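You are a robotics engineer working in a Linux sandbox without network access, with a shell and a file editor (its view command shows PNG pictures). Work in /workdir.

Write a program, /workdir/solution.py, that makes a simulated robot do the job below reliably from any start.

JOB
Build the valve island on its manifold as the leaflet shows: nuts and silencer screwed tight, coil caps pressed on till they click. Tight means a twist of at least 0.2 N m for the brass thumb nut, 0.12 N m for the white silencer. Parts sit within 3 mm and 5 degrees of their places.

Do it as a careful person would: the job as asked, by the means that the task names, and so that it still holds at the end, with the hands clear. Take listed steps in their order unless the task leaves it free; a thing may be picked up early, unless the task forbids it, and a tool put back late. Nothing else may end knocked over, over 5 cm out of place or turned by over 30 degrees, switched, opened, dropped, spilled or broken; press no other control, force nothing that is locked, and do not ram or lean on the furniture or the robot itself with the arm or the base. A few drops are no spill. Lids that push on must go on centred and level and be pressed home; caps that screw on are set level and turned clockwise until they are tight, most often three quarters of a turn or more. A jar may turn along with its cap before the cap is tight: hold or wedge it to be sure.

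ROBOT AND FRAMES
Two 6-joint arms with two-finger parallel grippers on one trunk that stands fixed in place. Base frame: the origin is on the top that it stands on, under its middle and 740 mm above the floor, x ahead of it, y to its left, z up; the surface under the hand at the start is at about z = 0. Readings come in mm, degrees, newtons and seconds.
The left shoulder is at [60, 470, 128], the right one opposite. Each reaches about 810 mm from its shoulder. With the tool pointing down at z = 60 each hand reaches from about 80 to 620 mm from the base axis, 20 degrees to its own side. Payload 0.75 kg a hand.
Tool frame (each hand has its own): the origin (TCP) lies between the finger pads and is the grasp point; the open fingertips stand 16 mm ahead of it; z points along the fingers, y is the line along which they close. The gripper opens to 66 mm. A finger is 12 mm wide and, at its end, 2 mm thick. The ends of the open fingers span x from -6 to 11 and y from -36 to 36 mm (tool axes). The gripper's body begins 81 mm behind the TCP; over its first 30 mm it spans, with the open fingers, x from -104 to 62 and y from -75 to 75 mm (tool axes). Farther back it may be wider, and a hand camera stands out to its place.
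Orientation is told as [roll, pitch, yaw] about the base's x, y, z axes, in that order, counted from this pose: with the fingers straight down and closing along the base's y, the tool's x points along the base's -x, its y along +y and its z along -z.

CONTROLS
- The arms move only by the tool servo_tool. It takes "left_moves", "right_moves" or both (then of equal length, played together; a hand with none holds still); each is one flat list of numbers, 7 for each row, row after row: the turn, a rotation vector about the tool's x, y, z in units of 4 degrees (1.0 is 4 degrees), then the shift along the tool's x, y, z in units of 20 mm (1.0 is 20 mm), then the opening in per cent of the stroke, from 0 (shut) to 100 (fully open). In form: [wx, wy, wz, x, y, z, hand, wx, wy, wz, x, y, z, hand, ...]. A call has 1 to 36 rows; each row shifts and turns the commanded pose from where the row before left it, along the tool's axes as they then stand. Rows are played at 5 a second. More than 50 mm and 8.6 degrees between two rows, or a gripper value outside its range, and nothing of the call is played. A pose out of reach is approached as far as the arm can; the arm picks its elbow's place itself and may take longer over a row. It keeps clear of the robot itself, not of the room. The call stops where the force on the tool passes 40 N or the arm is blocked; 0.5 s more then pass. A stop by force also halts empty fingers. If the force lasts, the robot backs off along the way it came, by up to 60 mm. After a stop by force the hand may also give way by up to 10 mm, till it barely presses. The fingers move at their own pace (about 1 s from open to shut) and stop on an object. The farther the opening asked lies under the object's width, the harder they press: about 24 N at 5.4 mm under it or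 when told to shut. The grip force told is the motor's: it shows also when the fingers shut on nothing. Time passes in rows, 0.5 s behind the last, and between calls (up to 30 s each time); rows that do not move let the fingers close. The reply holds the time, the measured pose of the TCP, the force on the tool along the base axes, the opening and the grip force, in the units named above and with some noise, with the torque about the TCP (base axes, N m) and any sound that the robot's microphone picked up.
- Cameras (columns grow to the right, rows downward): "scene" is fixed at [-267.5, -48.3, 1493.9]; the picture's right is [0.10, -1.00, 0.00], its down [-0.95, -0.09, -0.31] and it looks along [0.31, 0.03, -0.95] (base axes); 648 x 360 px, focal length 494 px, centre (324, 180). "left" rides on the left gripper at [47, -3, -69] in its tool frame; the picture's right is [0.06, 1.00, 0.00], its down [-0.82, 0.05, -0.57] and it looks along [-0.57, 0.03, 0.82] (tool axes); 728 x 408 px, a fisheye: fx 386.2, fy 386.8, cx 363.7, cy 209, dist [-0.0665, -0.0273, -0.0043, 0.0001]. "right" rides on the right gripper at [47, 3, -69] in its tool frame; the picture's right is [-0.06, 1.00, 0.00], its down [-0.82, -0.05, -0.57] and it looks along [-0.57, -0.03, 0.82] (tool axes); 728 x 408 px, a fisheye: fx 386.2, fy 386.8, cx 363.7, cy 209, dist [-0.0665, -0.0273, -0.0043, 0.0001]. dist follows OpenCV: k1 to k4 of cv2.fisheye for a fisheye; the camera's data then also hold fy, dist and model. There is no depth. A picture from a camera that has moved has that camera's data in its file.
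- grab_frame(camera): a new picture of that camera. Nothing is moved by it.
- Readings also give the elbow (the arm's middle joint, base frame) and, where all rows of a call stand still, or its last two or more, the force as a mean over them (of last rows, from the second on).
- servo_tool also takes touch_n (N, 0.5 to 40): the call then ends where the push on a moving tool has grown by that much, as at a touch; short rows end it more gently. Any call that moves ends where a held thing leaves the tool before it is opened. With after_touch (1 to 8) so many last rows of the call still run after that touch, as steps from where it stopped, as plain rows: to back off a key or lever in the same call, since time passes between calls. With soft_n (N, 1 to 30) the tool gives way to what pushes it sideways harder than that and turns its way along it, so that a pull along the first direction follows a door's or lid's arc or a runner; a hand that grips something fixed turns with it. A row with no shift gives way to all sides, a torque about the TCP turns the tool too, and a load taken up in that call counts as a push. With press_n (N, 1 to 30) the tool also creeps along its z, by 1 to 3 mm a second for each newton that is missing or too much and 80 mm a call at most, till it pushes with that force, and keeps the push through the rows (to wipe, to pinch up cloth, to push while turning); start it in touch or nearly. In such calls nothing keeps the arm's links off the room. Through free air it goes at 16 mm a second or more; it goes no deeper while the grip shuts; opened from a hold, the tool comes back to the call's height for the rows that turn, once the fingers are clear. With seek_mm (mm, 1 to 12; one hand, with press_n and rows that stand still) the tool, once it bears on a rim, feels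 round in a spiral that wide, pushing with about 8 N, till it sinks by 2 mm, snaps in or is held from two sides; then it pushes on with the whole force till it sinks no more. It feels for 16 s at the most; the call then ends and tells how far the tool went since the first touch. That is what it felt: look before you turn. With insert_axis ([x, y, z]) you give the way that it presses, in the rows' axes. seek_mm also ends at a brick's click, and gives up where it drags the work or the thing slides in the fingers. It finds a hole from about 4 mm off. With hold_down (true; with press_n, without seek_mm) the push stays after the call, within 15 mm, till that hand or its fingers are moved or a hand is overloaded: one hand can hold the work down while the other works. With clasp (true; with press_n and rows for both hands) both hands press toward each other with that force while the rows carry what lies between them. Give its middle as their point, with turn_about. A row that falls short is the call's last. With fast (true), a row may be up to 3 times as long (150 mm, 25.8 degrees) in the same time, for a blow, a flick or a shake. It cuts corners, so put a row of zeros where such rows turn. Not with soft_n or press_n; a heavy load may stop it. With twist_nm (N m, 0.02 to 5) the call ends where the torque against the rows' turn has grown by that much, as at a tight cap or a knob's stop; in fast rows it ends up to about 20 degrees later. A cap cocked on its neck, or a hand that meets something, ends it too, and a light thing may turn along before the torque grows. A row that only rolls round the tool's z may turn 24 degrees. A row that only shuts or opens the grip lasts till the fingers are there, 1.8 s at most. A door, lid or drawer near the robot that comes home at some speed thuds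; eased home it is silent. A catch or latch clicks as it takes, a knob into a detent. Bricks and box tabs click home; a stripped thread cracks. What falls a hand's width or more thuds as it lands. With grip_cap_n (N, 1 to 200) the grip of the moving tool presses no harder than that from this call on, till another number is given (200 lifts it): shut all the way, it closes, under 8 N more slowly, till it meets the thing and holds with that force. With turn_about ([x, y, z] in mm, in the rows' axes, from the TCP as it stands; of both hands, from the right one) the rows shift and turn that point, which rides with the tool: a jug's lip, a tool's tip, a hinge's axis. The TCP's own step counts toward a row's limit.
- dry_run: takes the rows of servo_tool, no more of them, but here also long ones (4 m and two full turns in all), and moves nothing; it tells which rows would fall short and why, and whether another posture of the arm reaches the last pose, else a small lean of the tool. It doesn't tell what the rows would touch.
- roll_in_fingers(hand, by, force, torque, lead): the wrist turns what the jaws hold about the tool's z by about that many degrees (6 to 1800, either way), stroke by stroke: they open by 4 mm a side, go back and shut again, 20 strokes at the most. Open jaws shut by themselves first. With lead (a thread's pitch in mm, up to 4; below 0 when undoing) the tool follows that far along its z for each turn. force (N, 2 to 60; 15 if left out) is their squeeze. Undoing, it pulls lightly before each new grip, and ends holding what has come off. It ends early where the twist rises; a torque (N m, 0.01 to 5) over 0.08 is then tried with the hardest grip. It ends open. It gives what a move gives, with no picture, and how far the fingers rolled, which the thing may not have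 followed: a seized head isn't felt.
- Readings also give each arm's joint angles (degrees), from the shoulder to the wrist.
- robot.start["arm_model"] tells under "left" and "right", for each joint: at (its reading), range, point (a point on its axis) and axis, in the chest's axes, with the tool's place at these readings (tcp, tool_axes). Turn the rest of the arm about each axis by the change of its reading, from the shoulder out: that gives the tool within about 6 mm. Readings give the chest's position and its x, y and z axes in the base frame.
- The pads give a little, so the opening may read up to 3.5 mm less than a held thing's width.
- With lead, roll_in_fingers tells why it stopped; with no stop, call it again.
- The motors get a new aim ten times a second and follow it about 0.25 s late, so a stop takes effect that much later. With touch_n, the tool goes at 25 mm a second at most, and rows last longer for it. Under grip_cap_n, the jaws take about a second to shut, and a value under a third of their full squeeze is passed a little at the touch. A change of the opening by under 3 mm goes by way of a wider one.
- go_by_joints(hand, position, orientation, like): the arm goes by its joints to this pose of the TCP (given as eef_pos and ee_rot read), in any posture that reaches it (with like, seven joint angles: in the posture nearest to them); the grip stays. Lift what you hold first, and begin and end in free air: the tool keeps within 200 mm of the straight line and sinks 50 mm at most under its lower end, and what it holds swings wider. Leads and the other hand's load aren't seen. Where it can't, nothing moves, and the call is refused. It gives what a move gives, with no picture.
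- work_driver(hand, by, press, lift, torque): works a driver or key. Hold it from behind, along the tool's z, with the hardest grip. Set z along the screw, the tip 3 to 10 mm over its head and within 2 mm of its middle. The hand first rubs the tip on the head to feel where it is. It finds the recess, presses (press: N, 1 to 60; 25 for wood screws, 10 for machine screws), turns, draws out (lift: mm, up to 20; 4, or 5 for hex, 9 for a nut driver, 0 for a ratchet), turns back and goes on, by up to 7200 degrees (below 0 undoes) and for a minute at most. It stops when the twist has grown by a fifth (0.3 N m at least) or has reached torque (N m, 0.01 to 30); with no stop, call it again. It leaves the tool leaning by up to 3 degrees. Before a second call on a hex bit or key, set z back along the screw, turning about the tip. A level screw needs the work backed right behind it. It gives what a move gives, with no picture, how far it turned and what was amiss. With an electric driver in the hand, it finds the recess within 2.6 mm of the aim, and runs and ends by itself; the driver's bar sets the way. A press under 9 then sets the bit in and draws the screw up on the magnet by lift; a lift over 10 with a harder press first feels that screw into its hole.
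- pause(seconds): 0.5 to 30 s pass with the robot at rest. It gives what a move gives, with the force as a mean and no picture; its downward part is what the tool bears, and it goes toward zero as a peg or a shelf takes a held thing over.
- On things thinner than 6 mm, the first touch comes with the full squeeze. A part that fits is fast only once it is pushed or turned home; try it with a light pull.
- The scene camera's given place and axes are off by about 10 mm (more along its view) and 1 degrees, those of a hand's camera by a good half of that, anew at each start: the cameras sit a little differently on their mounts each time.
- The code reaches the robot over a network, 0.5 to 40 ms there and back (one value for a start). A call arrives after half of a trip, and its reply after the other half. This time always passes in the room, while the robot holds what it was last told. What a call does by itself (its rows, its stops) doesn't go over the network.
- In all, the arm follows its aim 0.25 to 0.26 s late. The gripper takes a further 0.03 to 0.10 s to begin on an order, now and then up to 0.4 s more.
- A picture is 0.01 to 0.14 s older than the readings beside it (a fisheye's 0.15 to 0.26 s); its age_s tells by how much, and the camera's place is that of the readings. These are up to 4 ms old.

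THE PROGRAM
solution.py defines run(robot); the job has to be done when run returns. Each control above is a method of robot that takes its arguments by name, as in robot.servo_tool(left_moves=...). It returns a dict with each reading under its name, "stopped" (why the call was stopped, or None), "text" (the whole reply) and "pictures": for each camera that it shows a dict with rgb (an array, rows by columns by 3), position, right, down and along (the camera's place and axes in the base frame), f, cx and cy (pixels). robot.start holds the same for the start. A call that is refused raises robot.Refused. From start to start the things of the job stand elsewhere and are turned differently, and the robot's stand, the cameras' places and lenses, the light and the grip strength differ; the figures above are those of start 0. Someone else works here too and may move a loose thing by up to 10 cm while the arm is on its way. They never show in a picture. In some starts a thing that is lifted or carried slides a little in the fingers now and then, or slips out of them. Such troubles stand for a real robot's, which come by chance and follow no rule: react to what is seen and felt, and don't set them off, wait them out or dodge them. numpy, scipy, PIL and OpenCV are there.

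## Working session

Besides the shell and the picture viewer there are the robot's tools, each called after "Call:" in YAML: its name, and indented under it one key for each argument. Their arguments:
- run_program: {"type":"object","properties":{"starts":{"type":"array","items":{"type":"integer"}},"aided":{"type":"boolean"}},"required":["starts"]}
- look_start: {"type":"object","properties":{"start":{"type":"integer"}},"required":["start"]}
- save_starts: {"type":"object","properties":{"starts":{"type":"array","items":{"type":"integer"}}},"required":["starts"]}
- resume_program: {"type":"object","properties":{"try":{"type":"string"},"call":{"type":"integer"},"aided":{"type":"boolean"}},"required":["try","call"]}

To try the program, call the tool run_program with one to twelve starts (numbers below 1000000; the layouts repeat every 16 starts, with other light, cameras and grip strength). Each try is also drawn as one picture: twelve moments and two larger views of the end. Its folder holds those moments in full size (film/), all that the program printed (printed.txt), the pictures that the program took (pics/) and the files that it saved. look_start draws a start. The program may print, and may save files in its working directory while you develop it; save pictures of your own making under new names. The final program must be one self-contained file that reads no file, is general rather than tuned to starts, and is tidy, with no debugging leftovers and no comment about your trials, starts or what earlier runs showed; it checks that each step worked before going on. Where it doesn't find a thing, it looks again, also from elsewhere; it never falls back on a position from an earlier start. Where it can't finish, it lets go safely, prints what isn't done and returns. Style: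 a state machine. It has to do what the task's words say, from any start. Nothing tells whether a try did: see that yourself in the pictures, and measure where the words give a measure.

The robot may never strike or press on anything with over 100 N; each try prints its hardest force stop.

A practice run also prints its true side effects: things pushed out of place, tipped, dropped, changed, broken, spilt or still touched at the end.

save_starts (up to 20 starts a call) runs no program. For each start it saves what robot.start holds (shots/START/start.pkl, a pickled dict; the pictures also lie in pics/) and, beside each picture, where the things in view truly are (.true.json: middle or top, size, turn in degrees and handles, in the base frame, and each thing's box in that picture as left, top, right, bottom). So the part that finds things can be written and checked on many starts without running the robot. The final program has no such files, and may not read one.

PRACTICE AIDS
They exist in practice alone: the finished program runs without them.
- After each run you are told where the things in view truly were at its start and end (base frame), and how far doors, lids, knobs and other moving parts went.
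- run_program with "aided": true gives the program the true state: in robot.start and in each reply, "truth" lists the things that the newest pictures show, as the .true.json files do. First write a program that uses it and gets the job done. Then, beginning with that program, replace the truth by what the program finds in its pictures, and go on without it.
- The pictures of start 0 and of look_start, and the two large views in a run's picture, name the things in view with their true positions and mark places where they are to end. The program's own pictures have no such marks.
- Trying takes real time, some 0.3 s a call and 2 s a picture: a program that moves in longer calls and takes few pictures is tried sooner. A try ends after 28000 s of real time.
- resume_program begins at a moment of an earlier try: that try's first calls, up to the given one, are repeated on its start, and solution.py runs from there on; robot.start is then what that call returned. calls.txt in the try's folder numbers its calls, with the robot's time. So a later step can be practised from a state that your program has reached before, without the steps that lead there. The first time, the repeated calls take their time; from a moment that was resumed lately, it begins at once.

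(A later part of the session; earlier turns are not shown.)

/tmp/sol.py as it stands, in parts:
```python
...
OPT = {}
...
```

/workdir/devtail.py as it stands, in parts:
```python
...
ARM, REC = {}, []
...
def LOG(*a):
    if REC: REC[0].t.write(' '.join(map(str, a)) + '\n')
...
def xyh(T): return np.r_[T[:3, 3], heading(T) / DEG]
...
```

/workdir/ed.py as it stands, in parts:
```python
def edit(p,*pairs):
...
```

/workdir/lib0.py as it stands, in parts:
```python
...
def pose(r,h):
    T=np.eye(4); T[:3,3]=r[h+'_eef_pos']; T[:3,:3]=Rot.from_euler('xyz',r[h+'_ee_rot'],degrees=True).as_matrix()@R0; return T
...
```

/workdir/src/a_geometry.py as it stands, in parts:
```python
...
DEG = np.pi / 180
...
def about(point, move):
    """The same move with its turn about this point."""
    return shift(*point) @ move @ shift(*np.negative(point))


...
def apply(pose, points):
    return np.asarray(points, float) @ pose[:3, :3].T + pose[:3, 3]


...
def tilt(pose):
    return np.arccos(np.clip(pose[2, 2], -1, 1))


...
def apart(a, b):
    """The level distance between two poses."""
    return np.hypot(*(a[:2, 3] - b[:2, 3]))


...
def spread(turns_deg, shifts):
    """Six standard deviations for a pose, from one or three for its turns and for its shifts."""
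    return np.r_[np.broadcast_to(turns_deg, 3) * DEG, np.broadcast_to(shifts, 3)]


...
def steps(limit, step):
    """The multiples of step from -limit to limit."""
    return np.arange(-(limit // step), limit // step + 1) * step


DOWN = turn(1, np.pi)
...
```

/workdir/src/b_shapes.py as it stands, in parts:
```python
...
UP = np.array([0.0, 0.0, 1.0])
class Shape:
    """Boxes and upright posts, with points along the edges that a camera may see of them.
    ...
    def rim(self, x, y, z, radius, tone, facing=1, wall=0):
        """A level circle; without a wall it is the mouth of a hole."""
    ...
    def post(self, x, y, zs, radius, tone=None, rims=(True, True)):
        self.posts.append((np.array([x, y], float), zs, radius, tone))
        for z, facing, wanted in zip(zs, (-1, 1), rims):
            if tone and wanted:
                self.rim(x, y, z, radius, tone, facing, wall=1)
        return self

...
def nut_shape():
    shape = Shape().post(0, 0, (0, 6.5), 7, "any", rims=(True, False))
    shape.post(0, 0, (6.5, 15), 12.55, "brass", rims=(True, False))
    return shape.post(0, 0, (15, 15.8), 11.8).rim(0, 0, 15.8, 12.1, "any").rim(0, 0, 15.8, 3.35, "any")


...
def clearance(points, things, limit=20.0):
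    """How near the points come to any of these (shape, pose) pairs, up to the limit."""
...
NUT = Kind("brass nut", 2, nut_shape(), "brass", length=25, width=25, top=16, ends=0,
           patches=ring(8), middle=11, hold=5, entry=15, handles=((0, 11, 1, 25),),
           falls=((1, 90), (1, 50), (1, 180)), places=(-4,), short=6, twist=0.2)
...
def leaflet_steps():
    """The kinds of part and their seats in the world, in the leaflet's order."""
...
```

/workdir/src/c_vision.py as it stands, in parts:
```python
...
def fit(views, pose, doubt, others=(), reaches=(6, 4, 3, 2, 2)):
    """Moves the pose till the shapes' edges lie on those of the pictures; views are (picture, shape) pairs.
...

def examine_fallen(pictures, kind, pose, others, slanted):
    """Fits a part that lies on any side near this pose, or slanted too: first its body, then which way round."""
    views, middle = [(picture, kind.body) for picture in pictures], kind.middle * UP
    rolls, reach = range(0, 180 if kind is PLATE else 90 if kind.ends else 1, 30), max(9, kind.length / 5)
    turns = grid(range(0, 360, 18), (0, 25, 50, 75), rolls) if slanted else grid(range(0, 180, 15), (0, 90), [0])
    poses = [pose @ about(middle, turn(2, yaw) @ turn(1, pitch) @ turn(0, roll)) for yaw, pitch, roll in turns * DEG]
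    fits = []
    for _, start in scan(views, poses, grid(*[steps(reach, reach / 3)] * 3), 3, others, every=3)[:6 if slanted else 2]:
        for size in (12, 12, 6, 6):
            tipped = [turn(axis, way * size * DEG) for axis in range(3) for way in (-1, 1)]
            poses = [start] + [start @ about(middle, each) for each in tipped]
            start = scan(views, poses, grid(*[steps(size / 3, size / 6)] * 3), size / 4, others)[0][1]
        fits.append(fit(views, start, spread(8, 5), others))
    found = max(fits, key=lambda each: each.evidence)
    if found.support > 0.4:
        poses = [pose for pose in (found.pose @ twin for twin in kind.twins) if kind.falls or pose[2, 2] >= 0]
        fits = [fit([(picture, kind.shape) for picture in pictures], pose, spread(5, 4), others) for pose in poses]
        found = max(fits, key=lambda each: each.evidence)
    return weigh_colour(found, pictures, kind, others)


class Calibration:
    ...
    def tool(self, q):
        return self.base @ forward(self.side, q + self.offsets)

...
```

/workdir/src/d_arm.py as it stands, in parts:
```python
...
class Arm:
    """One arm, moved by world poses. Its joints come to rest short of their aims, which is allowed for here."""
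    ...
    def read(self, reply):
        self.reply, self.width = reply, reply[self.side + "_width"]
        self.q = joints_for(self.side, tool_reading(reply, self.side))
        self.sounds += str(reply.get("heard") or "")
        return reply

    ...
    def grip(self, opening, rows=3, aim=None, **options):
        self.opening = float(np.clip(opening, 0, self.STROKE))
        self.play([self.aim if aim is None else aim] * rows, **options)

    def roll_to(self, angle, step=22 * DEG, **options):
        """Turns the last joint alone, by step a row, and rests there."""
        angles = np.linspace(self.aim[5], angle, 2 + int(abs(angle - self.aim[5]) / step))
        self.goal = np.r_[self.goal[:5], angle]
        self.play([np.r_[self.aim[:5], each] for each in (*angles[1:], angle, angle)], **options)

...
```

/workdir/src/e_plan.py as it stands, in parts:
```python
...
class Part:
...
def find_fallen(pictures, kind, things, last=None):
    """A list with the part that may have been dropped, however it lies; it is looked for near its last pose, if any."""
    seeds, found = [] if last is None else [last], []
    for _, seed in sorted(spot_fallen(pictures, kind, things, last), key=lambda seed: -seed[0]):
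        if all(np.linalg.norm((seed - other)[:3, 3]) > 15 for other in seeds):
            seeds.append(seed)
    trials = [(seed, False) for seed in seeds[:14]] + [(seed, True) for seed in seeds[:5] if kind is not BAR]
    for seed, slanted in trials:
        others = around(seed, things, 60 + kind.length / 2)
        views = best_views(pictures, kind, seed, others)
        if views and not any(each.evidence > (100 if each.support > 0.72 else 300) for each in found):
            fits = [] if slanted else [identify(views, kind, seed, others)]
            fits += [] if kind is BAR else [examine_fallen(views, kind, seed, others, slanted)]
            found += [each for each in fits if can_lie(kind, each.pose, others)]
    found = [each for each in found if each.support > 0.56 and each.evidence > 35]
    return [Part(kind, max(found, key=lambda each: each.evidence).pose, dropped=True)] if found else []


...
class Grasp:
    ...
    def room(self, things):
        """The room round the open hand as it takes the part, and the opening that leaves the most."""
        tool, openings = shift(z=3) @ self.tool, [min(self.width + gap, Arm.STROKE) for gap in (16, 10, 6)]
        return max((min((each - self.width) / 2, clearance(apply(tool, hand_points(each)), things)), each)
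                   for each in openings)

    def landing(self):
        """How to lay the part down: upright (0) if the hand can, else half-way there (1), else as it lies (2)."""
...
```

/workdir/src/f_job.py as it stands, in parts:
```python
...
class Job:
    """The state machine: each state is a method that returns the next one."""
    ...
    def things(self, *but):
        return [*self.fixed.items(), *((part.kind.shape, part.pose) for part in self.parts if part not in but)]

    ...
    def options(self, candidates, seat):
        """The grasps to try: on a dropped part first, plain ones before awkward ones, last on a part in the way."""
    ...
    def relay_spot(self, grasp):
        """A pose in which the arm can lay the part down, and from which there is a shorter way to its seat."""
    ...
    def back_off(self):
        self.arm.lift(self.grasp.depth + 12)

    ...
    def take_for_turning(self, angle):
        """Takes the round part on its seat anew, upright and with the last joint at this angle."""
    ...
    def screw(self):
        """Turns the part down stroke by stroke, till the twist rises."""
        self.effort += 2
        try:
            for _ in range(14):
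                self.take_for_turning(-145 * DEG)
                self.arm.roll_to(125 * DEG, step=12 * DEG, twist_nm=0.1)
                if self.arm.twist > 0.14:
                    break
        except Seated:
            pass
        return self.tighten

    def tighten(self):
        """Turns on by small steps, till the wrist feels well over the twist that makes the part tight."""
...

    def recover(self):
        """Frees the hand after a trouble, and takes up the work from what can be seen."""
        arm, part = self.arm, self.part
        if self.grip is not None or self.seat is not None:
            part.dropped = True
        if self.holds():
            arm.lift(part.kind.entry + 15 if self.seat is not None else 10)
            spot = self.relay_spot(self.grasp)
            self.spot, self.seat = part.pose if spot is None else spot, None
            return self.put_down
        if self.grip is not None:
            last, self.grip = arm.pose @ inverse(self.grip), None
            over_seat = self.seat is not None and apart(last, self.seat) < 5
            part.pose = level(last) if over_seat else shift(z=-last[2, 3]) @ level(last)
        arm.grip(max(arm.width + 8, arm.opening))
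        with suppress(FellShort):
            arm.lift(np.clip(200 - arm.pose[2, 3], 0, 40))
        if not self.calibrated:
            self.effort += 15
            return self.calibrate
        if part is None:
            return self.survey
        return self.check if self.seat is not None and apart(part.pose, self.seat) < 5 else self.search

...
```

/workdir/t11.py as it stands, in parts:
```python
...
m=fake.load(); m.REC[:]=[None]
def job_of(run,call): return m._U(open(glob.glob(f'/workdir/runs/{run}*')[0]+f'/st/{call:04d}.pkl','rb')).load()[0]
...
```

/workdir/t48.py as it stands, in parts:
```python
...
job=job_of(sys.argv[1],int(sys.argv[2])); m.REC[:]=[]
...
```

```bash
cd /workdir; cat tr.sh; cat devtail.py; cat build.py; cat x_drop.py; ls runs/028_start140; grep -n -E 'screw|tighten' runs/028_start140/trace.txt | cut -c1-160 | head -60
```

```text
#!/bin/bash
# tr.sh RUN [from to] : compact trace
f=$(ls -d /workdir/runs/$1*| head -1)/trace.txt
awk -v a=${2:-0} -v b=${3:-99999} '/^  #/{n=substr($1,2)+0} /^==/{n=substr($3,2)+0} n>=a&&n<=b' $f | grep -v grab_ | sed -E 's/ +/ /g; s/\[ /[/g; s/ \]/]/g; s/t_moves=//; s/ t[0-9.]+ / /; s/ \[[0-9.]+\]$//; s/servo //; s/real [0-9]+ cpu [0-9]+ //' | cut -c1-${W:-200}


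# ================= DEV =================
import pickle as _pk, os as _os, json as _js, time as _tm, sys as _sys, traceback as _tb
np.set_printoptions(precision=2, suppress=True, linewidth=200)
class Rec:
    def __init__(s, robot, n=0):
        s.r, s.n, s.start, s.Refused = robot, n, robot.start, robot.Refused
        s.f = open('log.pks', 'wb'); s.t = open('trace.txt', 'w', buffering=1); s.t0 = _tm.time(); s.dump('start', {}, robot.start)
    def dump(s, name, kw, r):
        r = dict(r); r['pictures'] = {k: {a: b for a, b in v.items() if a != 'rgb'} for k, v in (r.get('pictures') or {}).items()}
        _pk.dump((s.n, name, kw, r, ARMS()), s.f); s.f.flush()
    def __getattr__(s, name):
        if name.startswith('__'): raise AttributeError(name)
        def call(**kw):
            t = _tm.time()
            try: r = getattr(s.r, name)(**kw)
            except s.Refused as e:
                s.n += 1; s.dump(name, kw, {'refused': str(e)}); LOG('REFUSED', name, e); raise
            s.n += 1; s.dump(name, kw, r)
            h = kw.get('hand') or kw.get('camera') or ('left' if 'left_moves' in kw else 'right')
            o = {k: (len(v) // 7 if k.endswith('moves') else v) for k, v in kw.items() if k not in ('hand', 'camera', 'position', 'orientation', 'like', 'insert_axis')}
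            a = ARM.get(h); x = ''
            if h + '_eef_pos' in r and a:
                T = a.calibration.tool(joints_for(h, tool_reading(r, h))); x = f"{T[:3, 3].round(1)} e{(T - a.meant)[:3, 3].round(1)} w{r[h + '_width']} g{r[h + '_grasp_force']} F{r[h + '_force']} T{-tool_reading(r, h)[:3, 2] @ r[h + '_ft_torque']:.2f} t{r['t']}"
            extra = [l for l in r['text'].split('\n') if l and not l.startswith(('t:', 'left_', 'right_', 'chest', 'truth', 'left joints', 'right joints'))] if name != 'grab_frame' else ''
            s.t.write(f"  #{s.n} {name[:5]} {h[0]} {' '.join(f'{k[-7:]}={v}' for k, v in o.items())} {x} {extra or ''} [{_tm.time() - t:.1f}]\n")
            return r
        return call
ARM, REC = {}, []
def ARMS(): return {h: dict(aim=a.aim.copy(), goal=a.goal.copy(), ways=a.ways.copy(), sag=a.sag.copy(), opening=a.opening) for h, a in ARM.items() if hasattr(a, 'aim_known')}
def LOG(*a):
    if REC: REC[0].t.write(' '.join(map(str, a)) + '\n')
def dv(T):
    v = to_vector(T); v[:3] /= DEG; return v
def xyh(T): return np.r_[T[:3, 3], heading(T) / DEG]
_init = Arm.__init__
def _ai(s, robot, side): _init(s, robot, side); ARM[side] = s
Arm.__init__ = _ai
class _P(_pk.Pickler):
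    def persistent_id(s, o):
        if isinstance(o, Rec): return 'robot'
        if isinstance(o, (Shape, Kind)):
            for k, v in globals().items():
                if v is o: return k
                if isinstance(v, Kind) and v.shape is o: return k + '.shape'
        if isinstance(o, np.ndarray) and o.shape[:2] == (408, 728): return 'None'
        if isinstance(o, type) and globals().get(o.__name__) is o and o.__module__ == __name__: return o.__name__
class _U(_pk.Unpickler):
    def persistent_load(s, k): return REC[0] if k == 'robot' else eval(k)
def draw(p, things=(), s=1.5, others=(), gamma=.75, text=None):
    im = cv2.resize((255 * (p.rgb / 255.) ** gamma).astype(np.uint8), None, fx=s, fy=s, interpolation=cv2.INTER_CUBIC)
    for sh, T, oth in things:
        _, uv, n, t = p.edges(sh, T, oth)
        if not len(uv): continue
        d, w = p.nearest_edges(uv, n, t, 2)
        for u, g in zip(uv, (abs(d) < 1) & (w > 0)): cv2.circle(im, tuple(np.round(((u + .5) * s - .5) * 16).astype(int).tolist()), 10, (0, 255, 0) if g else (255, 0, 0), -1, cv2.LINE_AA, 4)
    if text: cv2.putText(im, text, (5, 18), 0, .55, (255, 255, 0), 1, cv2.LINE_AA)
    return im
def nameof(sh): return next((k.name for k in KINDS if k.shape is sh), 'manifold' if sh is MANIFOLD else 'group' if isinstance(sh, Group) else 'shape')
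_fit = fit; FITS = {}; QUIET = [0]
def fit(views, pose, doubt, others=(), *a, **k):
    f = _fit(views, pose, doubt, others, *a, **k); p, sh = views[0]
    if not QUIET[0] and REC:
        LOG(f"    fit {nameof(sh)} s{f.support:.2f} n{f.points} at {xyh(f.pose)} tilt {tilt(f.pose) / DEG:.1f} d {dv(inverse(pose) @ f.pose)}")
        if FITS.get('p') is not p: FITS.update(p=p, l={}, n=REC[0].n)
        key = nameof(sh), round(f.pose[0, 3] / 15), round(f.pose[1, 3] / 15)
        if key not in FITS['l'] or FITS['l'][key][0] < f.support: FITS['l'][key] = f.support, (sh, f.pose, others)
        FITS['dirty'] = True
    return f
def flush():
    if FITS.get('dirty'):
        _os.makedirs('dbg', exist_ok=True); FITS['dirty'] = False
        cv2.imwrite(f"dbg/{FITS['n']:04d}.jpg", draw(FITS['p'], [v[1] for v in FITS['l'].values()], text=f"#{FITS['n']} " + ' '.join(f'{k[0]} {v[0]:.2f}' for k, v in FITS['l'].items()))[..., ::-1])
_look = Arm.look
def _lk(s): flush(); return _look(s)
Arm.look = _lk
_fp = find_parts
def find_parts(*a, **k):
    QUIET[0] += 1; t = _tm.process_time()
    try: r = _fp(*a, **k)
    finally: QUIET[0] -= 1
    LOG('  found', a[1].name, *[xyh(p.pose).round() for p in r], f'{_tm.process_time() - t:.1f}s'); return r
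_settle = Arm.land
def _st(s, goal, *a, **k):
    r = _settle(s, goal, *a, **k); LOG('    landed', goal[:3, 3], dv(inverse(goal) @ s.pose), 'sag', s.sag / DEG); return r
Arm.land = _st
def wrap(job_class):
    def make(name, f):
        def state(job):
            flush(); _os.makedirs('st', exist_ok=True); r = REC[0]
            with open(f'st/{r.n:04d}.pkl', 'wb') as h: _P(h).dump((job, name))
            k = job.steps[0] if job.steps else None
            LOG(f"== {name} @{r.n} real {_tm.time() - r.t0:.0f} cpu {_tm.process_time():.0f}", k[0].name + str(k[1][:2, 3]) if k else '', 'part', xyh(job.part.pose) if job.part else '')
            if OPT.get('stop') and eval(OPT['stop']): raise SystemExit
            try: return f(job)
            except Exception as e: LOG('!! ', name, repr(e)); raise
        state.__name__ = name; return state
    for name in STATES:
        if hasattr(job_class, name): setattr(job_class, name, make(name, getattr(job_class, name)))
STATES = 'calibrate survey choose approach pick drag put_down mount screw tighten press check search recover finish'.split()
wrap(Job)
_run = run
def run(robot):
    rec = Rec(robot, OPT.get('call', 0)); REC[:] = [rec]
    try:
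        if OPT.get('state'):
            job, name = _U(open(OPT['state'], 'rb')).load()
            for a in job.arms:
                ARM[a.side] = a
            if OPT.get('pre'): exec(OPT['pre'], globals(), dict(job=job))
            job.run(getattr(job, OPT.get('at', name)))
        else:
            job = Job(rec); K = int(_os.getcwd().split('start')[-1])
            if OPT.get('only'): job.steps = [job.steps[i] for i in eval(OPT['only']).get(K, range(20))]
            job.run(job.calibrate)
    except SystemExit: pass
    except Exception: LOG(_tb.format_exc()); print(_tb.format_exc()[-600:])
    flush(); print('real', round(_tm.time() - rec.t0), 'cpu', round(_tm.process_time()), 'calls', rec.n)
"""python3 build.py final | python3 build.py [key=value ...]  (keys: stop, run+call [resume], at, pre, extra)"""
import glob,re,sys
def source():
    out=''
    for f in sorted(glob.glob('/workdir/src/?_*.py')):
        s=open(f).read(); out+=re.sub(r'^from [a-z]_\w+ import \*\n','',s)
    return out
if __name__=='__main__':
    out=source()
    if sys.argv[1:]!=['final']:
        o=dict(a.split('=',1) for a in sys.argv[1:])
        if 'call' in o: o['call']=int(o['call']); o['state']=f"/workdir/runs/{o['run']}/st/{o['call']:04d}.pkl"; open(o['state'])
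        out+=f"\n\nOPT = {o!r}\n"+open('/workdir/devtail.py').read()
        if 'extra' in o: out+='\n'+open(o['extra']).read()
    open('/workdir/solution.py','w').write(out); compile(out,'s','exec'); print(out.count('\n'),'lines')
# dev: injected drops. DROPS = {start: {step index: [seconds after the grip, ...]}}
DROPS = eval(OPT.get('drops', '{}')).get(int(_os.getcwd().split('start')[-1]) if 'start' in _os.getcwd() else 0, {})
JOB = []; DUE = [None]; HELD = [False]
_ji = Job.__init__
def _j(s, robot): _ji(s, robot); JOB[:] = [s]
Job.__init__ = _j
ALL = leaflet_steps()
def step_index(job): return next(i for i, (k, T) in enumerate(ALL) if job.steps and k is job.steps[0][0] and np.abs(T - job.steps[0][1])[:2, 3].max() < 1)
_sv = Arm.servo
def _servo(a, moves, **o):
    job = JOB[0]; held = job.grip is not None and a.opening == 0 and not job.grasp.drags
    if held and not HELD[0] and job.steps:
        L = DROPS.get(step_index(job), [])
        DUE[0] = L.pop(0) if L and tilt(job.part.pose) < .1 and (L[0] not in ('hover', 'low', 'near') or job.spot is None) else None
        if isinstance(DUE[0], (int, float)): DUE[0] += a.reply['t']
    HELD[0] = held; due = DUE[0]; k = None
    if held and due is not None and 'press_n' not in o:
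        top = job.steps[0][1]; over = job.seat is not None and apart(a.pose, job.seat @ job.grip) < 10
        if due == 'hover': k = 1 if over else None
        elif due == 'low': k = len(moves) - 2 if over else None
        elif due == 'near': k = max(0, len(moves) - 6) if job.seat is not None else None
        elif a.reply['t'] + .2 * len(moves) + .5 > due: k = int(np.clip((due - a.reply['t']) / .2, 0, len(moves) - 1))
    if k is None: return _sv(a, moves, **o)
    DUE[0] = None; z = [np.zeros(6)]; key = a.side + '_moves'; mv = list(moves) + z * 3
    rows = a.rows(mv[:k], 0)[key] + a.rows(mv[k:k + 2], a.width + 7)[key] + a.rows(mv[k + 2:k + 3] + z * 2, 0)[key]
    r = dict(a.read(a.robot.servo_tool(**{key: rows[:36 * 7]}))); LOG('DROP', due, job.part.kind.name, xyh(a.pose @ inverse(job.grip)))
    r['stopped'] = 'injected: the held thing left the tool'; job.part.injected = True; return r
Arm.servo = _servo
if OPT.get('collect') and DROPS:
    _search = Job.search
    def search(job):
        if not getattr(job.part, 'injected', False): return _search(job)
        part = job.part; part.injected = False; shots = []; look = Arm.look; old = part.pose
        def rec(a):
            p = look(a); shots.append((a.data, p.pose, a.calibration.mount, a.width, p.grey)); return p
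        Arm.look = rec
        try: nxt = _search(job)
        finally: Arm.look = look
        truth = job.robot.grab_frame(camera='scene').get('truth')
        with open(f'drop{REC[0].n:04d}.pkl', 'wb') as h:
            _pk.dump(dict(kind=part.kind.name, pose=old, shots=shots, truth=truth, base=job.arm.calibration.base, fixed=[(next(k for k, v in globals().items() if v is s), T) for s, T in job.fixed.items()],
                          parts=[(p.kind.name, p.pose, p.mounted) for p in job.parts if p is not part]), h)
        job.effort = 0
        if part in job.parts and DROPS.get(step_index(job)) and part.pose[2, 3] < 20: return job.choose
        job.bare.bare &= np.linalg.norm(job.bare.points[..., :2] - old[:2, 3], axis=2) > 80
        if part in job.parts: job.parts.remove(part)
        job.steps.pop(0); job.part = None; part.kind.count -= 1
        return job.choose
    Job.search = search
calls.txt
dbg
film.png
printed.txt
solution.py
st
trace.txt
725:== screw @433 real 905 cpu 144 brass nut[-22. 120.] part [-21.44 120.08  64.23  -0.08]
804:== tighten @500 real 1310 cpu 145 brass nut[-22. 120.] part [-21.44 120.08  64.23  -0.08]
826:== screw @520 real 1369 cpu 145 brass nut[-22. 120.] part [-21.44 120.08  64.23  -0.08]
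911:== tighten @590 real 1732 cpu 147 brass nut[-22. 120.] part [-21.44 120.08  64.23  -0.08]
933:== screw @610 real 1777 cpu 147 brass nut[-22. 120.] part [-21.44 120.08  64.23  -0.08]
1025:== tighten @687 real 2058 cpu 148 brass nut[-22. 120.] part [-21.44 120.08  64.23  -0.08]
1048:== screw @708 real 2102 cpu 149 brass nut[-22. 120.] part [-21.44 120.08  64.23  -0.08]
1138:== tighten @783 real 2356 cpu 150 brass nut[-22. 120.] part [-21.44 120.08  64.23  -0.08]
1161:== screw @804 real 2400 cpu 150 brass nut[-22. 120.] part [-21.44 120.08  64.23  -0.08]
1236:== tighten @869 real 2632 cpu 152 brass nut[-22. 120.] part [-21.44 120.08  64.23  -0.08]
1258:== screw @889 real 2674 cpu 152 brass nut[-22. 120.] part [-21.44 120.08  64.23  -0.08]
1329:== tighten @952 real 2888 cpu 153 brass nut[-22. 120.] part [-21.44 120.08  64.23  -0.08]
1351:== screw @972 real 2931 cpu 153 brass nut[-22. 120.] part [-21.44 120.08  64.23  -0.08]
1428:== tighten @1038 real 3182 cpu 155 brass nut[-22. 120.] part [-21.44 120.08  64.23  -0.08]
1451:== screw @1059 real 3227 cpu 155 brass nut[-22. 120.] part [-21.44 120.08  64.23  -0.08]
1534:== tighten @1128 real 3491 cpu 156 brass nut[-22. 120.] part [-21.44 120.08  64.23  -0.08]
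1557:== screw @1149 real 3530 cpu 156 brass nut[-22. 120.] part [-21.44 120.08  64.23  -0.08]
1643:== tighten @1220 real 3814 cpu 158 brass nut[-22. 120.] part [-21.44 120.08  64.23  -0.08]
1666:== screw @1241 real 3850 cpu 158 brass nut[-22. 120.] part [-21.44 120.08  64.23  -0.08]
1754:== tighten @1314 real 4154 cpu 159 brass nut[-22. 120.] part [-21.44 120.08  64.23  -0.08]
1777:== screw @1335 real 4198 cpu 159 brass nut[-22. 120.] part [-21.44 120.08  64.23  -0.08]
1863:== tighten @1406 real 4469 cpu 161 brass nut[-22. 120.] part [-21.44 120.08  64.23  -0.08]
1885:== screw @1426 real 4518 cpu 161 brass nut[-22. 120.] part [-21.44 120.08  64.23  -0.08]
```

```bash
cd /workdir; cp -r src src_028; cat ed.py; python3 - <<'E'
from ed import edit
edit('b_shapes.py',
("""    shape = Shape().post(0, 0, (0, 6.5), 7, "any", rims=(True, False))
""","""    shape = Shape().post(0, 0, (0, 6.5), 7, "any", rims=(True, False)).rim(0, 0, 0, 3.35, "any", facing=-1)
"""))
edit('c_vision.py',
('''def examine_fallen(pictures, kind, pose, others, slanted):''',
'''def likeliest(fits, kind, things):
    """The fit with the most evidence, which counts for less where the part would float or be sunk into its ground."""
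    def worth(found):
        points = apply(found.pose, kind.points)
        gap = abs(min(points[:, 2].min(), clearance(points, things)))
        return found.evidence * (1 - 0.07 * np.clip(gap - 1, 0, 5))

    return max(fits, key=worth)


def examine_fallen(pictures, kind, pose, others, slanted):'''),
('''        fits = [fit([(picture, kind.shape) for picture in pictures], pose, spread(5, 4), others) for pose in poses]
        found = max(fits, key=lambda each: each.evidence)
''','''        fits = [fit([(picture, kind.shape) for picture in pictures], pose, spread(5, 4), others) for pose in poses]
        found = likeliest(fits, kind, others)
'''))
edit('e_plan.py',
('''    return [Part(kind, max(found, key=lambda each: each.evidence).pose, dropped=True)] if found else []''',
'''    return [Part(kind, likeliest(found, kind, things).pose, dropped=True)] if found else []'''))
edit('f_job.py',
('''        try:
            for _ in range(14):
                self.take_for_turning(-145 * DEG)
                self.arm.roll_to(125 * DEG, step=12 * DEG, twist_nm=0.1)
                if self.arm.twist > 0.14:
                    break
        except Seated:
            pass
        return self.tighten
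''','''        with suppress(Seated):
            for _ in range(18):
                self.take_for_turning(-145 * DEG)
                self.arm.roll_to(125 * DEG, step=12 * DEG, twist_nm=0.1)
                if self.arm.twist > 0.14:
                    break
            else:
                return self.reverse
        return self.tighten
'''),
('''    def recover(self):''','''    def reverse(self):
        """A part that spins without ever taking the thread is upside down; it is taken off to be turned over."""
        part, kind = self.part, self.part.kind
        print(f"The {kind.name} does not take the thread.")
        self.arm.grip(kind.width + 12)
        self.back_off()
        part.pose, self.seat = self.seat @ about(kind.top / 2 * UP, DOWN), None
        part.dropped = part.confirmed = True
        return self.choose

    def recover(self):'''))
E
sed -i 's/check search recover finish/check search reverse recover finish/' devtail.py
cat > x_flip.py <<'E'
# dev: makes the program take the first nut upside down, till it is on the stud
exec(open('/workdir/x_drop.py').read())
FLIP = [int(_os.getcwd().split('start')[-1]) in eval(OPT.get('flip', '[]')), False]
_ff = find_fallen
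def find_fallen(pictures, kind, *a):
    r = _ff(pictures, kind, *a)
    LOG('  fallen', kind.name, *[(xyh(p.pose).round(1), round(tilt(p.pose) / DEG)) for p in r])
    if FLIP[0] and kind is NUT:
        for p in r: p.pose = p.pose @ about(8 * UP, DOWN)
    return r
_ch, _sc = Job.choose, Job.screw
def choose(job):
    if FLIP[0] and not FLIP[1] and job.steps and job.steps[0][0] is NUT:
        p = min((p for p in job.parts if p.kind is NUT), key=lambda p: -p.pose[1, 3]); FLIP[1] = True
        p.pose = p.pose @ about(8 * UP, DOWN); p.dropped = p.confirmed = True; LOG('FLIPPED')
    return _ch(job)
def screw(job):
    if FLIP[0]: job.effort = 15
    FLIP[0] = False; return _sc(job)
Job.choose, Job.screw = choose, screw
E
cat t48.py; cat t11.py; grep -n -B2 -A12 '== screw @433' runs/028_start140/trace.txt | cut -c1-220; ls runs/028_start140/st | tr '\n' ' '
```

```text
def edit(p,*pairs):
    p='/workdir/src/'+p if not p.startswith('/') else p
    s=open(p).read()
    for a,b in pairs:
        if isinstance(a,tuple):
            assert s.count(a[0])==1,(a,s.count(a[0])); i=s.index(a[0]); j=s.index(a[1],i); s=s[:i]+b+s[j:]
        else:
            assert s.count(a)==1,(a,s.count(a)); s=s.replace(a,b)
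    open(p,'w').write(s)
from t11 import *
import time
m.QUIET[0]=1
job=job_of(sys.argv[1],int(sys.argv[2])); m.REC[:]=[]
m.Arm.admits=lambda *a:True
t=time.time(); kind,seat=job.steps[0]
for g in job.options([p for p in job.parts if p.kind is kind and not p.mounted],seat):
    s=job.relay_spot(g); print(m.xyh(g.part.pose),g.score,g.grip[:3,3],g.room(job.things(g.part)),s is not None,time.time()-t)
    if s is not None: break
from logs import *
from dev import *
from c_vision import *
import fake,re
m=fake.load(); m.REC[:]=[None]
def job_of(run,call): return m._U(open(glob.glob(f'/workdir/runs/{run}*')[0]+f'/st/{call:04d}.pkl','rb')).load()[0]
def views(run,call,what):
    """pictures of a run with the best fitted pose of that kind, from the trace"""
    job=job_of(run,call); S=shots(run); out={}; n=0
    for l in open(glob.glob(f'/workdir/runs/{run}*')[0]+'/trace.txt'):
        if l.startswith('  #'): n=int(l.split()[0][1:])
        x=re.match(r'\s+fit '+what+r' s([\d.]+) n\d+ at \[([^]]*)\] tilt ([\d.]+)',l)
        if x and n in S and n>=call:
            v=list(map(float,x[2].split())); s=float(x[1])-.05*float(x[3])
            if n not in out or out[n][0]<s:
                h,d,w=S[n]; cal=next(a for a in job.arms if a.side==h).calibration
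                out[n]=s,cal.picture(d,w),shift(*v[:3])@turn(2,v[3]*DEG)
    return out
def crop(p,sh,T,c=(0,0,8),s=4,r=150):
    im=draw(p,[(sh,T)] if sh else [],s); u=(p.project(apply(T,c))*s).astype(int); y=np.clip(u[1]-r,0,408*s-2*r); x=np.clip(u[0]-r,0,728*s-2*r); return im[y:y+2*r,x:x+2*r]
if __name__=='__main__':
    V=views('014_start1',69,'brass nut'); print({k:round(v[0],2) for k,v in V.items()})
    save('a',tile([crop(p,None,T,s=3,r=180) for s,p,T in V.values()][:8],4))
723-  #432 servo l t_moves=1 [-22.1 119.7  87. ] e[ 0.1  0.  -0.1] w24.7 g33.2 F[-0.6, 1.7, -2.0] T0.04 t781.1  [0.6]
724-  #433 servo l t_moves=3 [-22.  119.6  87.3] e[ 0.2 -0.1  0.2] w33.6 g0.0 F[-0.6, 0.8, -1.9] T0.00 t782.6  [0.9]
725:== screw @433 real 905 cpu 144 brass nut[-22. 120.] part [-21.44 120.08  64.23  -0.08]
726-  #434 servo l t_moves=3 [-21.9 119.5  87.5] e[ 0.3 -0.2  0.4] w36.6 g0.0 F[0.8, 0.1, -0.7] T-0.01 t783.9  [0.8]
727-  #435 servo l t_moves=7 [-21.  119.3  87.6] e[ 1.2 -0.5  0.5] w36.6 g0.0 F[2.4, -1.6, 0.1] T0.00 t785.8  [1.3]
728-  #436 servo l t_moves=9 [-21.9 120.9  89.5] e[ 0.3 -0.6 -0.5] w36.6 g0.0 F[0.7, -1.5, 2.6] T-0.05 t788.1  [1.1]
729-    landed [-22.18 121.49  90.  ] [ 0.26 -0.13  0.19  0.61 -0.23  0.51] sag [-0.08  1.09  0.45  0.06 -0.02 -0.13]
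730-  #437 servo l t_moves=3 p_cap_n=200.0 [-21.8 120.8  89.2] e[ 0.4 -0.7 -0.8] w24.6 g32.9 F[0.7, 0.1, 6.3] T-0.02 t789.5  [3.1]
731-  #438 servo l t_moves=25 wist_nm=0.1 [-23.  119.6  89. ] e[-0.8 -1.9 -1. ] w24.6 g33.2 F[0.1, -2.0, 5.7] T-0.03 t797.9  [22.4]
732-  #439 servo l t_moves=3 [-22.2 120.4  88.8] e[-0.  -1.1 -1.2] w36.6 g0.0 F[0.6, -1.0, 2.0] T-0.01 t799.2  [1.4]
733-  #440 servo l t_moves=15 [-21.9 122.   86.7] e[ 0.2  0.5 -3.3] w36.6 g0.2 F[1.1, -2.5, 1.8] T-0.01 t802.8  [1.9]
734-  #441 servo l t_moves=9 [-21.8 120.9  90.8] e[ 0.4 -0.6  0.8] w36.6 g0.0 F[0.9, -0.3, 2.5] T0.04 t805.1  [1.1]
735-    landed [-22.18 121.49  90.  ] [ 0.03 -0.05 -0.4   0.68 -0.34 -0.84] sag [-0.08  1.09  0.45  0.06 -0.02 -0.41]
736-  #442 servo l t_moves=3 p_cap_n=200.0 [-21.7 120.9  90.4] e[ 0.5 -0.6  0.4] w24.4 g32.9 F[0.7, -0.3, 7.1] T-0.03 t806.5  [3.4]
737-  #443 servo l t_moves=25 wist_nm=0.1 [-23.3 119.1  90.4] e[-1.1 -2.4  0.4] w23.9 g32.9 F[-0.7, -0.4, 5.1] T0.05 t814.8  [30.5]
0062.pkl 
```

```bash
cd /workdir; export OMP_NUM_THREADS=1 OPENBLAS_NUM_THREADS=1; python3 build.py; cat fake.py | head -30; cat > t58.py <<'E'
from t11 import *
import time
m.QUIET[0]=1
for step in (9,10,11):
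  job=job_of('028_start140',62); m.REC[:]=[]
  m.Arm.admits=lambda *a:True
  for _ in range(step):
    k,T=job.steps.pop(0); p=next(p for p in job.parts if p.kind is k and not p.mounted); p.pose=T; p.mounted=True
  kind,seat=job.steps[0]; p=next(p for p in job.parts if p.kind is kind and not p.mounted)
  p.pose=seat@m.about(kind.top/2*m.UP,m.DOWN); p.dropped=p.confirmed=True; job.part=p
  t=time.time()
  for g in job.options([p for p in job.parts if p.kind is kind and not p.mounted],seat):
    s=job.relay_spot(g); print(step,g.arm.side,m.xyh(g.part.pose),round(g.score,1),g.tool[:3,2],g.landing()[0],g.room(job.things(g.part)),s is not None,round(time.time()-t,1))
    if s is not None: break
E
python3 t58.py
```

```text
2211 lines
"""kinematic stand-in robot with ideal vision, for logic tests"""
import sys,os,pickle,copy,numpy as np
from scipy.spatial.transform import Rotation
np.set_printoptions(precision=2,suppress=True,linewidth=200)
def load(opt={}):
    import build
    G={'__name__':'sol'}; src=build.source()+f"\n\nOPT = {opt!r}\n"+open('/workdir/devtail.py').read()
    open('/tmp/sol.py','w').write(src); import types; m=types.ModuleType('sol'); sys.modules['sol']=m; exec(compile(src,'/tmp/sol.py','exec'),m.__dict__); return m
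class Fake:
    class Refused(Exception): pass
    def __init__(s,m,start):
        s.m=m; s.start=start; s.cmd={h:m.tool_reading(start,h) for h in m.SHOULDERS}; s.w={h:66. for h in s.cmd}; s.t=0; s.held=lambda:0
    def reply(s):
        r=dict(s.start,stopped=None,text='',t=round(s.t,1),pictures={})
        for h,T in s.cmd.items():
            a=s.m.ARM.get(h); q=s.m.joints_for(h,T)
            if a: q=q+a.sag-a.ways*a.FRICTION
            T=s.m.forward(h,q); r[h+'_eef_pos']=T[:3,3].tolist(); r[h+'_ee_rot']=Rotation.from_matrix((T@s.m.DOWN)[:3,:3]).as_euler('xyz',degrees=True).tolist(); r[h+'_width']=round(max(s.w[h],s.held()),1)
        return r
    def servo_tool(s,left_moves=None,right_moves=None,**k):
        for h,R in (('left',left_moves),('right',right_moves)):
            if R:
                R=np.reshape(R,(-1,7)); assert len(R)<=36
                for r in R:
                    assert np.linalg.norm(r[:3])*4<=(8.6 if r[[0,1,3,4,5]].any() else 24) and np.linalg.norm(r[3:6])*20<=50,r
                    s.cmd[h]=s.cmd[h]@s.m.from_vector(r[:6]*s.m.spread(4,20)); s.w[h]=r[6]*.66; s.t+=.2
        s.t+=.5; return s.reply()
    def go_by_joints(s,hand,position,orientation,like=None):
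        s.cmd[hand]=s.m.tool_reading({hand+'_eef_pos':position,hand+'_ee_rot':orientation},hand); return s.reply()
    def dry_run(s,**k): return dict(text='')Traceback (most recent call last):
  File "/workdir/t58.py", line 8, in <module>
    k,T=job.steps.pop(0); p=next(p for p in job.parts if p.kind is k and not p.mounted); p.pose=T; p.mounted=True
                            ~~~~^^^^^^^^^^^^^^^^^^^^^^^^^^^^^^^^^^^^^^^^^^^^^^^^^^^^^^^
StopIteration
```

```bash
cd /workdir; export OMP_NUM_THREADS=1 OPENBLAS_NUM_THREADS=1; for r in runs/02[78]*; do echo $r $(ls $r/st | head -5); done; grep -m6 '^==' runs/028_start138/trace.txt | cut -c1-100
```

```text
runs/027_start112 0062.pkl 0715.pkl 0716.pkl 0738.pkl 0739.pkl
runs/027_start113 0062.pkl 0645.pkl 0646.pkl 0669.pkl 0670.pkl
runs/027_start115 0062.pkl 0611.pkl 0628.pkl 0654.pkl 0655.pkl
runs/027_start117 0062.pkl 0547.pkl 0548.pkl 0574.pkl 0575.pkl
runs/027_start120 0062.pkl 0602.pkl 0620.pkl 0645.pkl 0646.pkl
runs/027_start131 0062.pkl 0555.pkl 0572.pkl 0599.pkl 0600.pkl
runs/028_start132 0062.pkl 0824.pkl 0844.pkl 0871.pkl 0872.pkl
runs/028_start134 0062.pkl 0201.pkl 0202.pkl 0224.pkl 0225.pkl
runs/028_start137 0062.pkl 0190.pkl 0191.pkl 0211.pkl 0212.pkl
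runs/028_start138 0065.pkl 0705.pkl 0706.pkl 0730.pkl 0731.pkl
runs/028_start140 0062.pkl
runs/028_start142 0065.pkl 0742.pkl 0743.pkl 0777.pkl 0786.pkl
== calibrate @0 real 0 cpu 1 seal plate[ 0. 72.] part 
== survey @65 real 100 cpu 16 seal plate[ 0. 72.] part 
== choose @103 real 263 cpu 65 seal plate[ 0. 72.] part 
== approach @104 real 284 cpu 65 seal plate[ 0. 72.] part [ 60.28 225.1   14.06   0.18]
== pick @109 real 294 cpu 66 seal plate[ 0. 72.] part [ 60.84 225.45  13.93   0.24]
== mount @117 real 307 cpu 66 seal plate[ 0. 72.] part [ 60.84 225.45  13.93   0.24]
```

```bash
cd /workdir; export OMP_NUM_THREADS=1 OPENBLAS_NUM_THREADS=1; cat > t58.py <<'E'
from t11 import *
import time
m.QUIET[0]=1
for run,call in (('028_start134',201),('028_start137',190)):
 for step in (9,10,11):
  job=job_of(run,call); m.REC[:]=[]
  m.Arm.admits=lambda *a:True
  while len(job.steps)>20-step:
    k,T=job.steps.pop(0); p=next(p for p in job.parts if p.kind is k and not p.mounted); p.pose=T; p.mounted=True
  kind,seat=job.steps[0]; p=next(p for p in job.parts if p.kind is kind and not p.mounted)
  p.pose=seat@m.about(kind.top/2*m.UP,m.DOWN); p.dropped=p.confirmed=True; job.part=p
  t=time.time()
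  for g in job.options([p for p in job.parts if p.kind is kind and not p.mounted],seat):
    s=job.relay_spot(g); print(step,kind.name,g.arm.side,m.xyh(g.part.pose),round(g.score,1),g.tool[:3,2],g.landing()[0],g.room(job.things(g.part)),s is not None,round(time.time()-t,1))
    if s is not None: break
E
python3 t58.py
```

```text
9 blue valve left [ -0.  72.  59. 180.] 4.4 [ 0.38 -0.   -0.92] 1 (np.float64(5.506212755938622), 42) True 0.9Traceback (most recent call last):
  File "/workdir/t58.py", line 6, in <module>
    job=job_of(run,call); m.REC[:]=[]
  File "/workdir/t11.py", line 6, in job_of
    def job_of(run,call): return m._U(open(glob.glob(f'/workdir/runs/{run}*')[0]+f'/st/{call:04d}.pkl','rb')).load()[0]
                                 ~~~~~~~~~~~~~~~~~~~~~~~~~~~~~~~~~~~~~~~~~~~~~~~~~~~~~~~~~~~~~~~~~~~~~~~~~~~~~~~~~^^
  File "/tmp/sol.py", line 2142, in persistent_load
    def persistent_load(s, k): return REC[0] if k == 'robot' else eval(k)
                                      ~~~^^^
IndexError: list index out of range
```

```bash
cd /workdir; export OMP_NUM_THREADS=1 OPENBLAS_NUM_THREADS=1; cat > t58.py <<'E'
from t11 import *
import time
m.QUIET[0]=1
for run,call in (('028_start134',201),('028_start137',190)):
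 for step in (9,10,11):
  m.REC[:]=[None]; job=job_of(run,call); m.REC[:]=[]
  m.Arm.admits=lambda *a:True
  job.steps=m.leaflet_steps()
  while len(job.steps)>20-step:
    k,T=job.steps.pop(0)
    if any(p.mounted and p.kind is k and m.apart(p.pose,T)<5 for p in job.parts): continue
    p=next(p for p in job.parts if p.kind is k and not p.mounted); p.pose=T; p.mounted=True
  kind,seat=job.steps[0]; p=next(p for p in job.parts if p.kind is kind and not p.mounted)
  p.pose=seat@m.about(kind.top/2*m.UP,m.DOWN); p.dropped=p.confirmed=True; job.part=p
  t=time.time()
  for g in job.options([p for p in job.parts if p.kind is kind and not p.mounted],seat):
    s=job.relay_spot(g); print(step,kind.name,g.arm.side,m.xyh(g.part.pose),round(g.score,1),g.tool[:3,2],g.landing()[0],g.room(job.things(g.part)),s is not None,round(time.time()-t,1))
    if s is not None: break
E
python3 t58.py
```

```text
9 brass nut left [-22. 120.  83. 180.] 4.0 [ 0.3  -0.53 -0.79] 1 (8.0, 41) True 1.8
10 brass nut right [ -22. -120.   83.  180.] 4.0 [-0.3   0.53 -0.79] 1 (8.0, 41) True 2.3
11 silencer right [  27. -120.   75.  180.] -0.8 [-0.    0.61 -0.79] 1 (np.float64(1.6610272079897115), 33) True 2.0
9 brass nut left [-22. 120.  83. 180.] 4.0 [ 0.3  -0.53 -0.79] 1 (8.0, 41) True 2.2
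10 brass nut right [ -22. -120.   83.  180.] 4.0 [-0.3   0.53 -0.79] 1 (8.0, 41) True 1.9
11 silencer right [  27. -120.   75.  180.] -0.8 [-0.    0.61 -0.79] 1 (np.float64(1.6610272079897115), 33) True 1.8
```

```bash
cd /workdir; python3 build.py extra=x_flip.py flip="[144,146,151]" collect=1 drops="{156:{9:[2,3,4,2.5],10:[3.5,2,5,3]},155:{9:[2,3,4,2.5],10:[3.5,2,5,3]},157:{9:[2,3,4,2.5],10:[3.5,2,5,3]}}" only="{144:[8,9],146:[8,9],151:[8,9],156:[9,10],155:[9,10],157:[9,10]}"; df -h /workdir | tail -1; free -m
```

```text
2232 lines
/dev/vda        252G   14G   68G  17% /
               total        used        free      shared  buff/cache   available
Mem:            3984         381        3401          13         449        3602
Swap:              0           0           0
```

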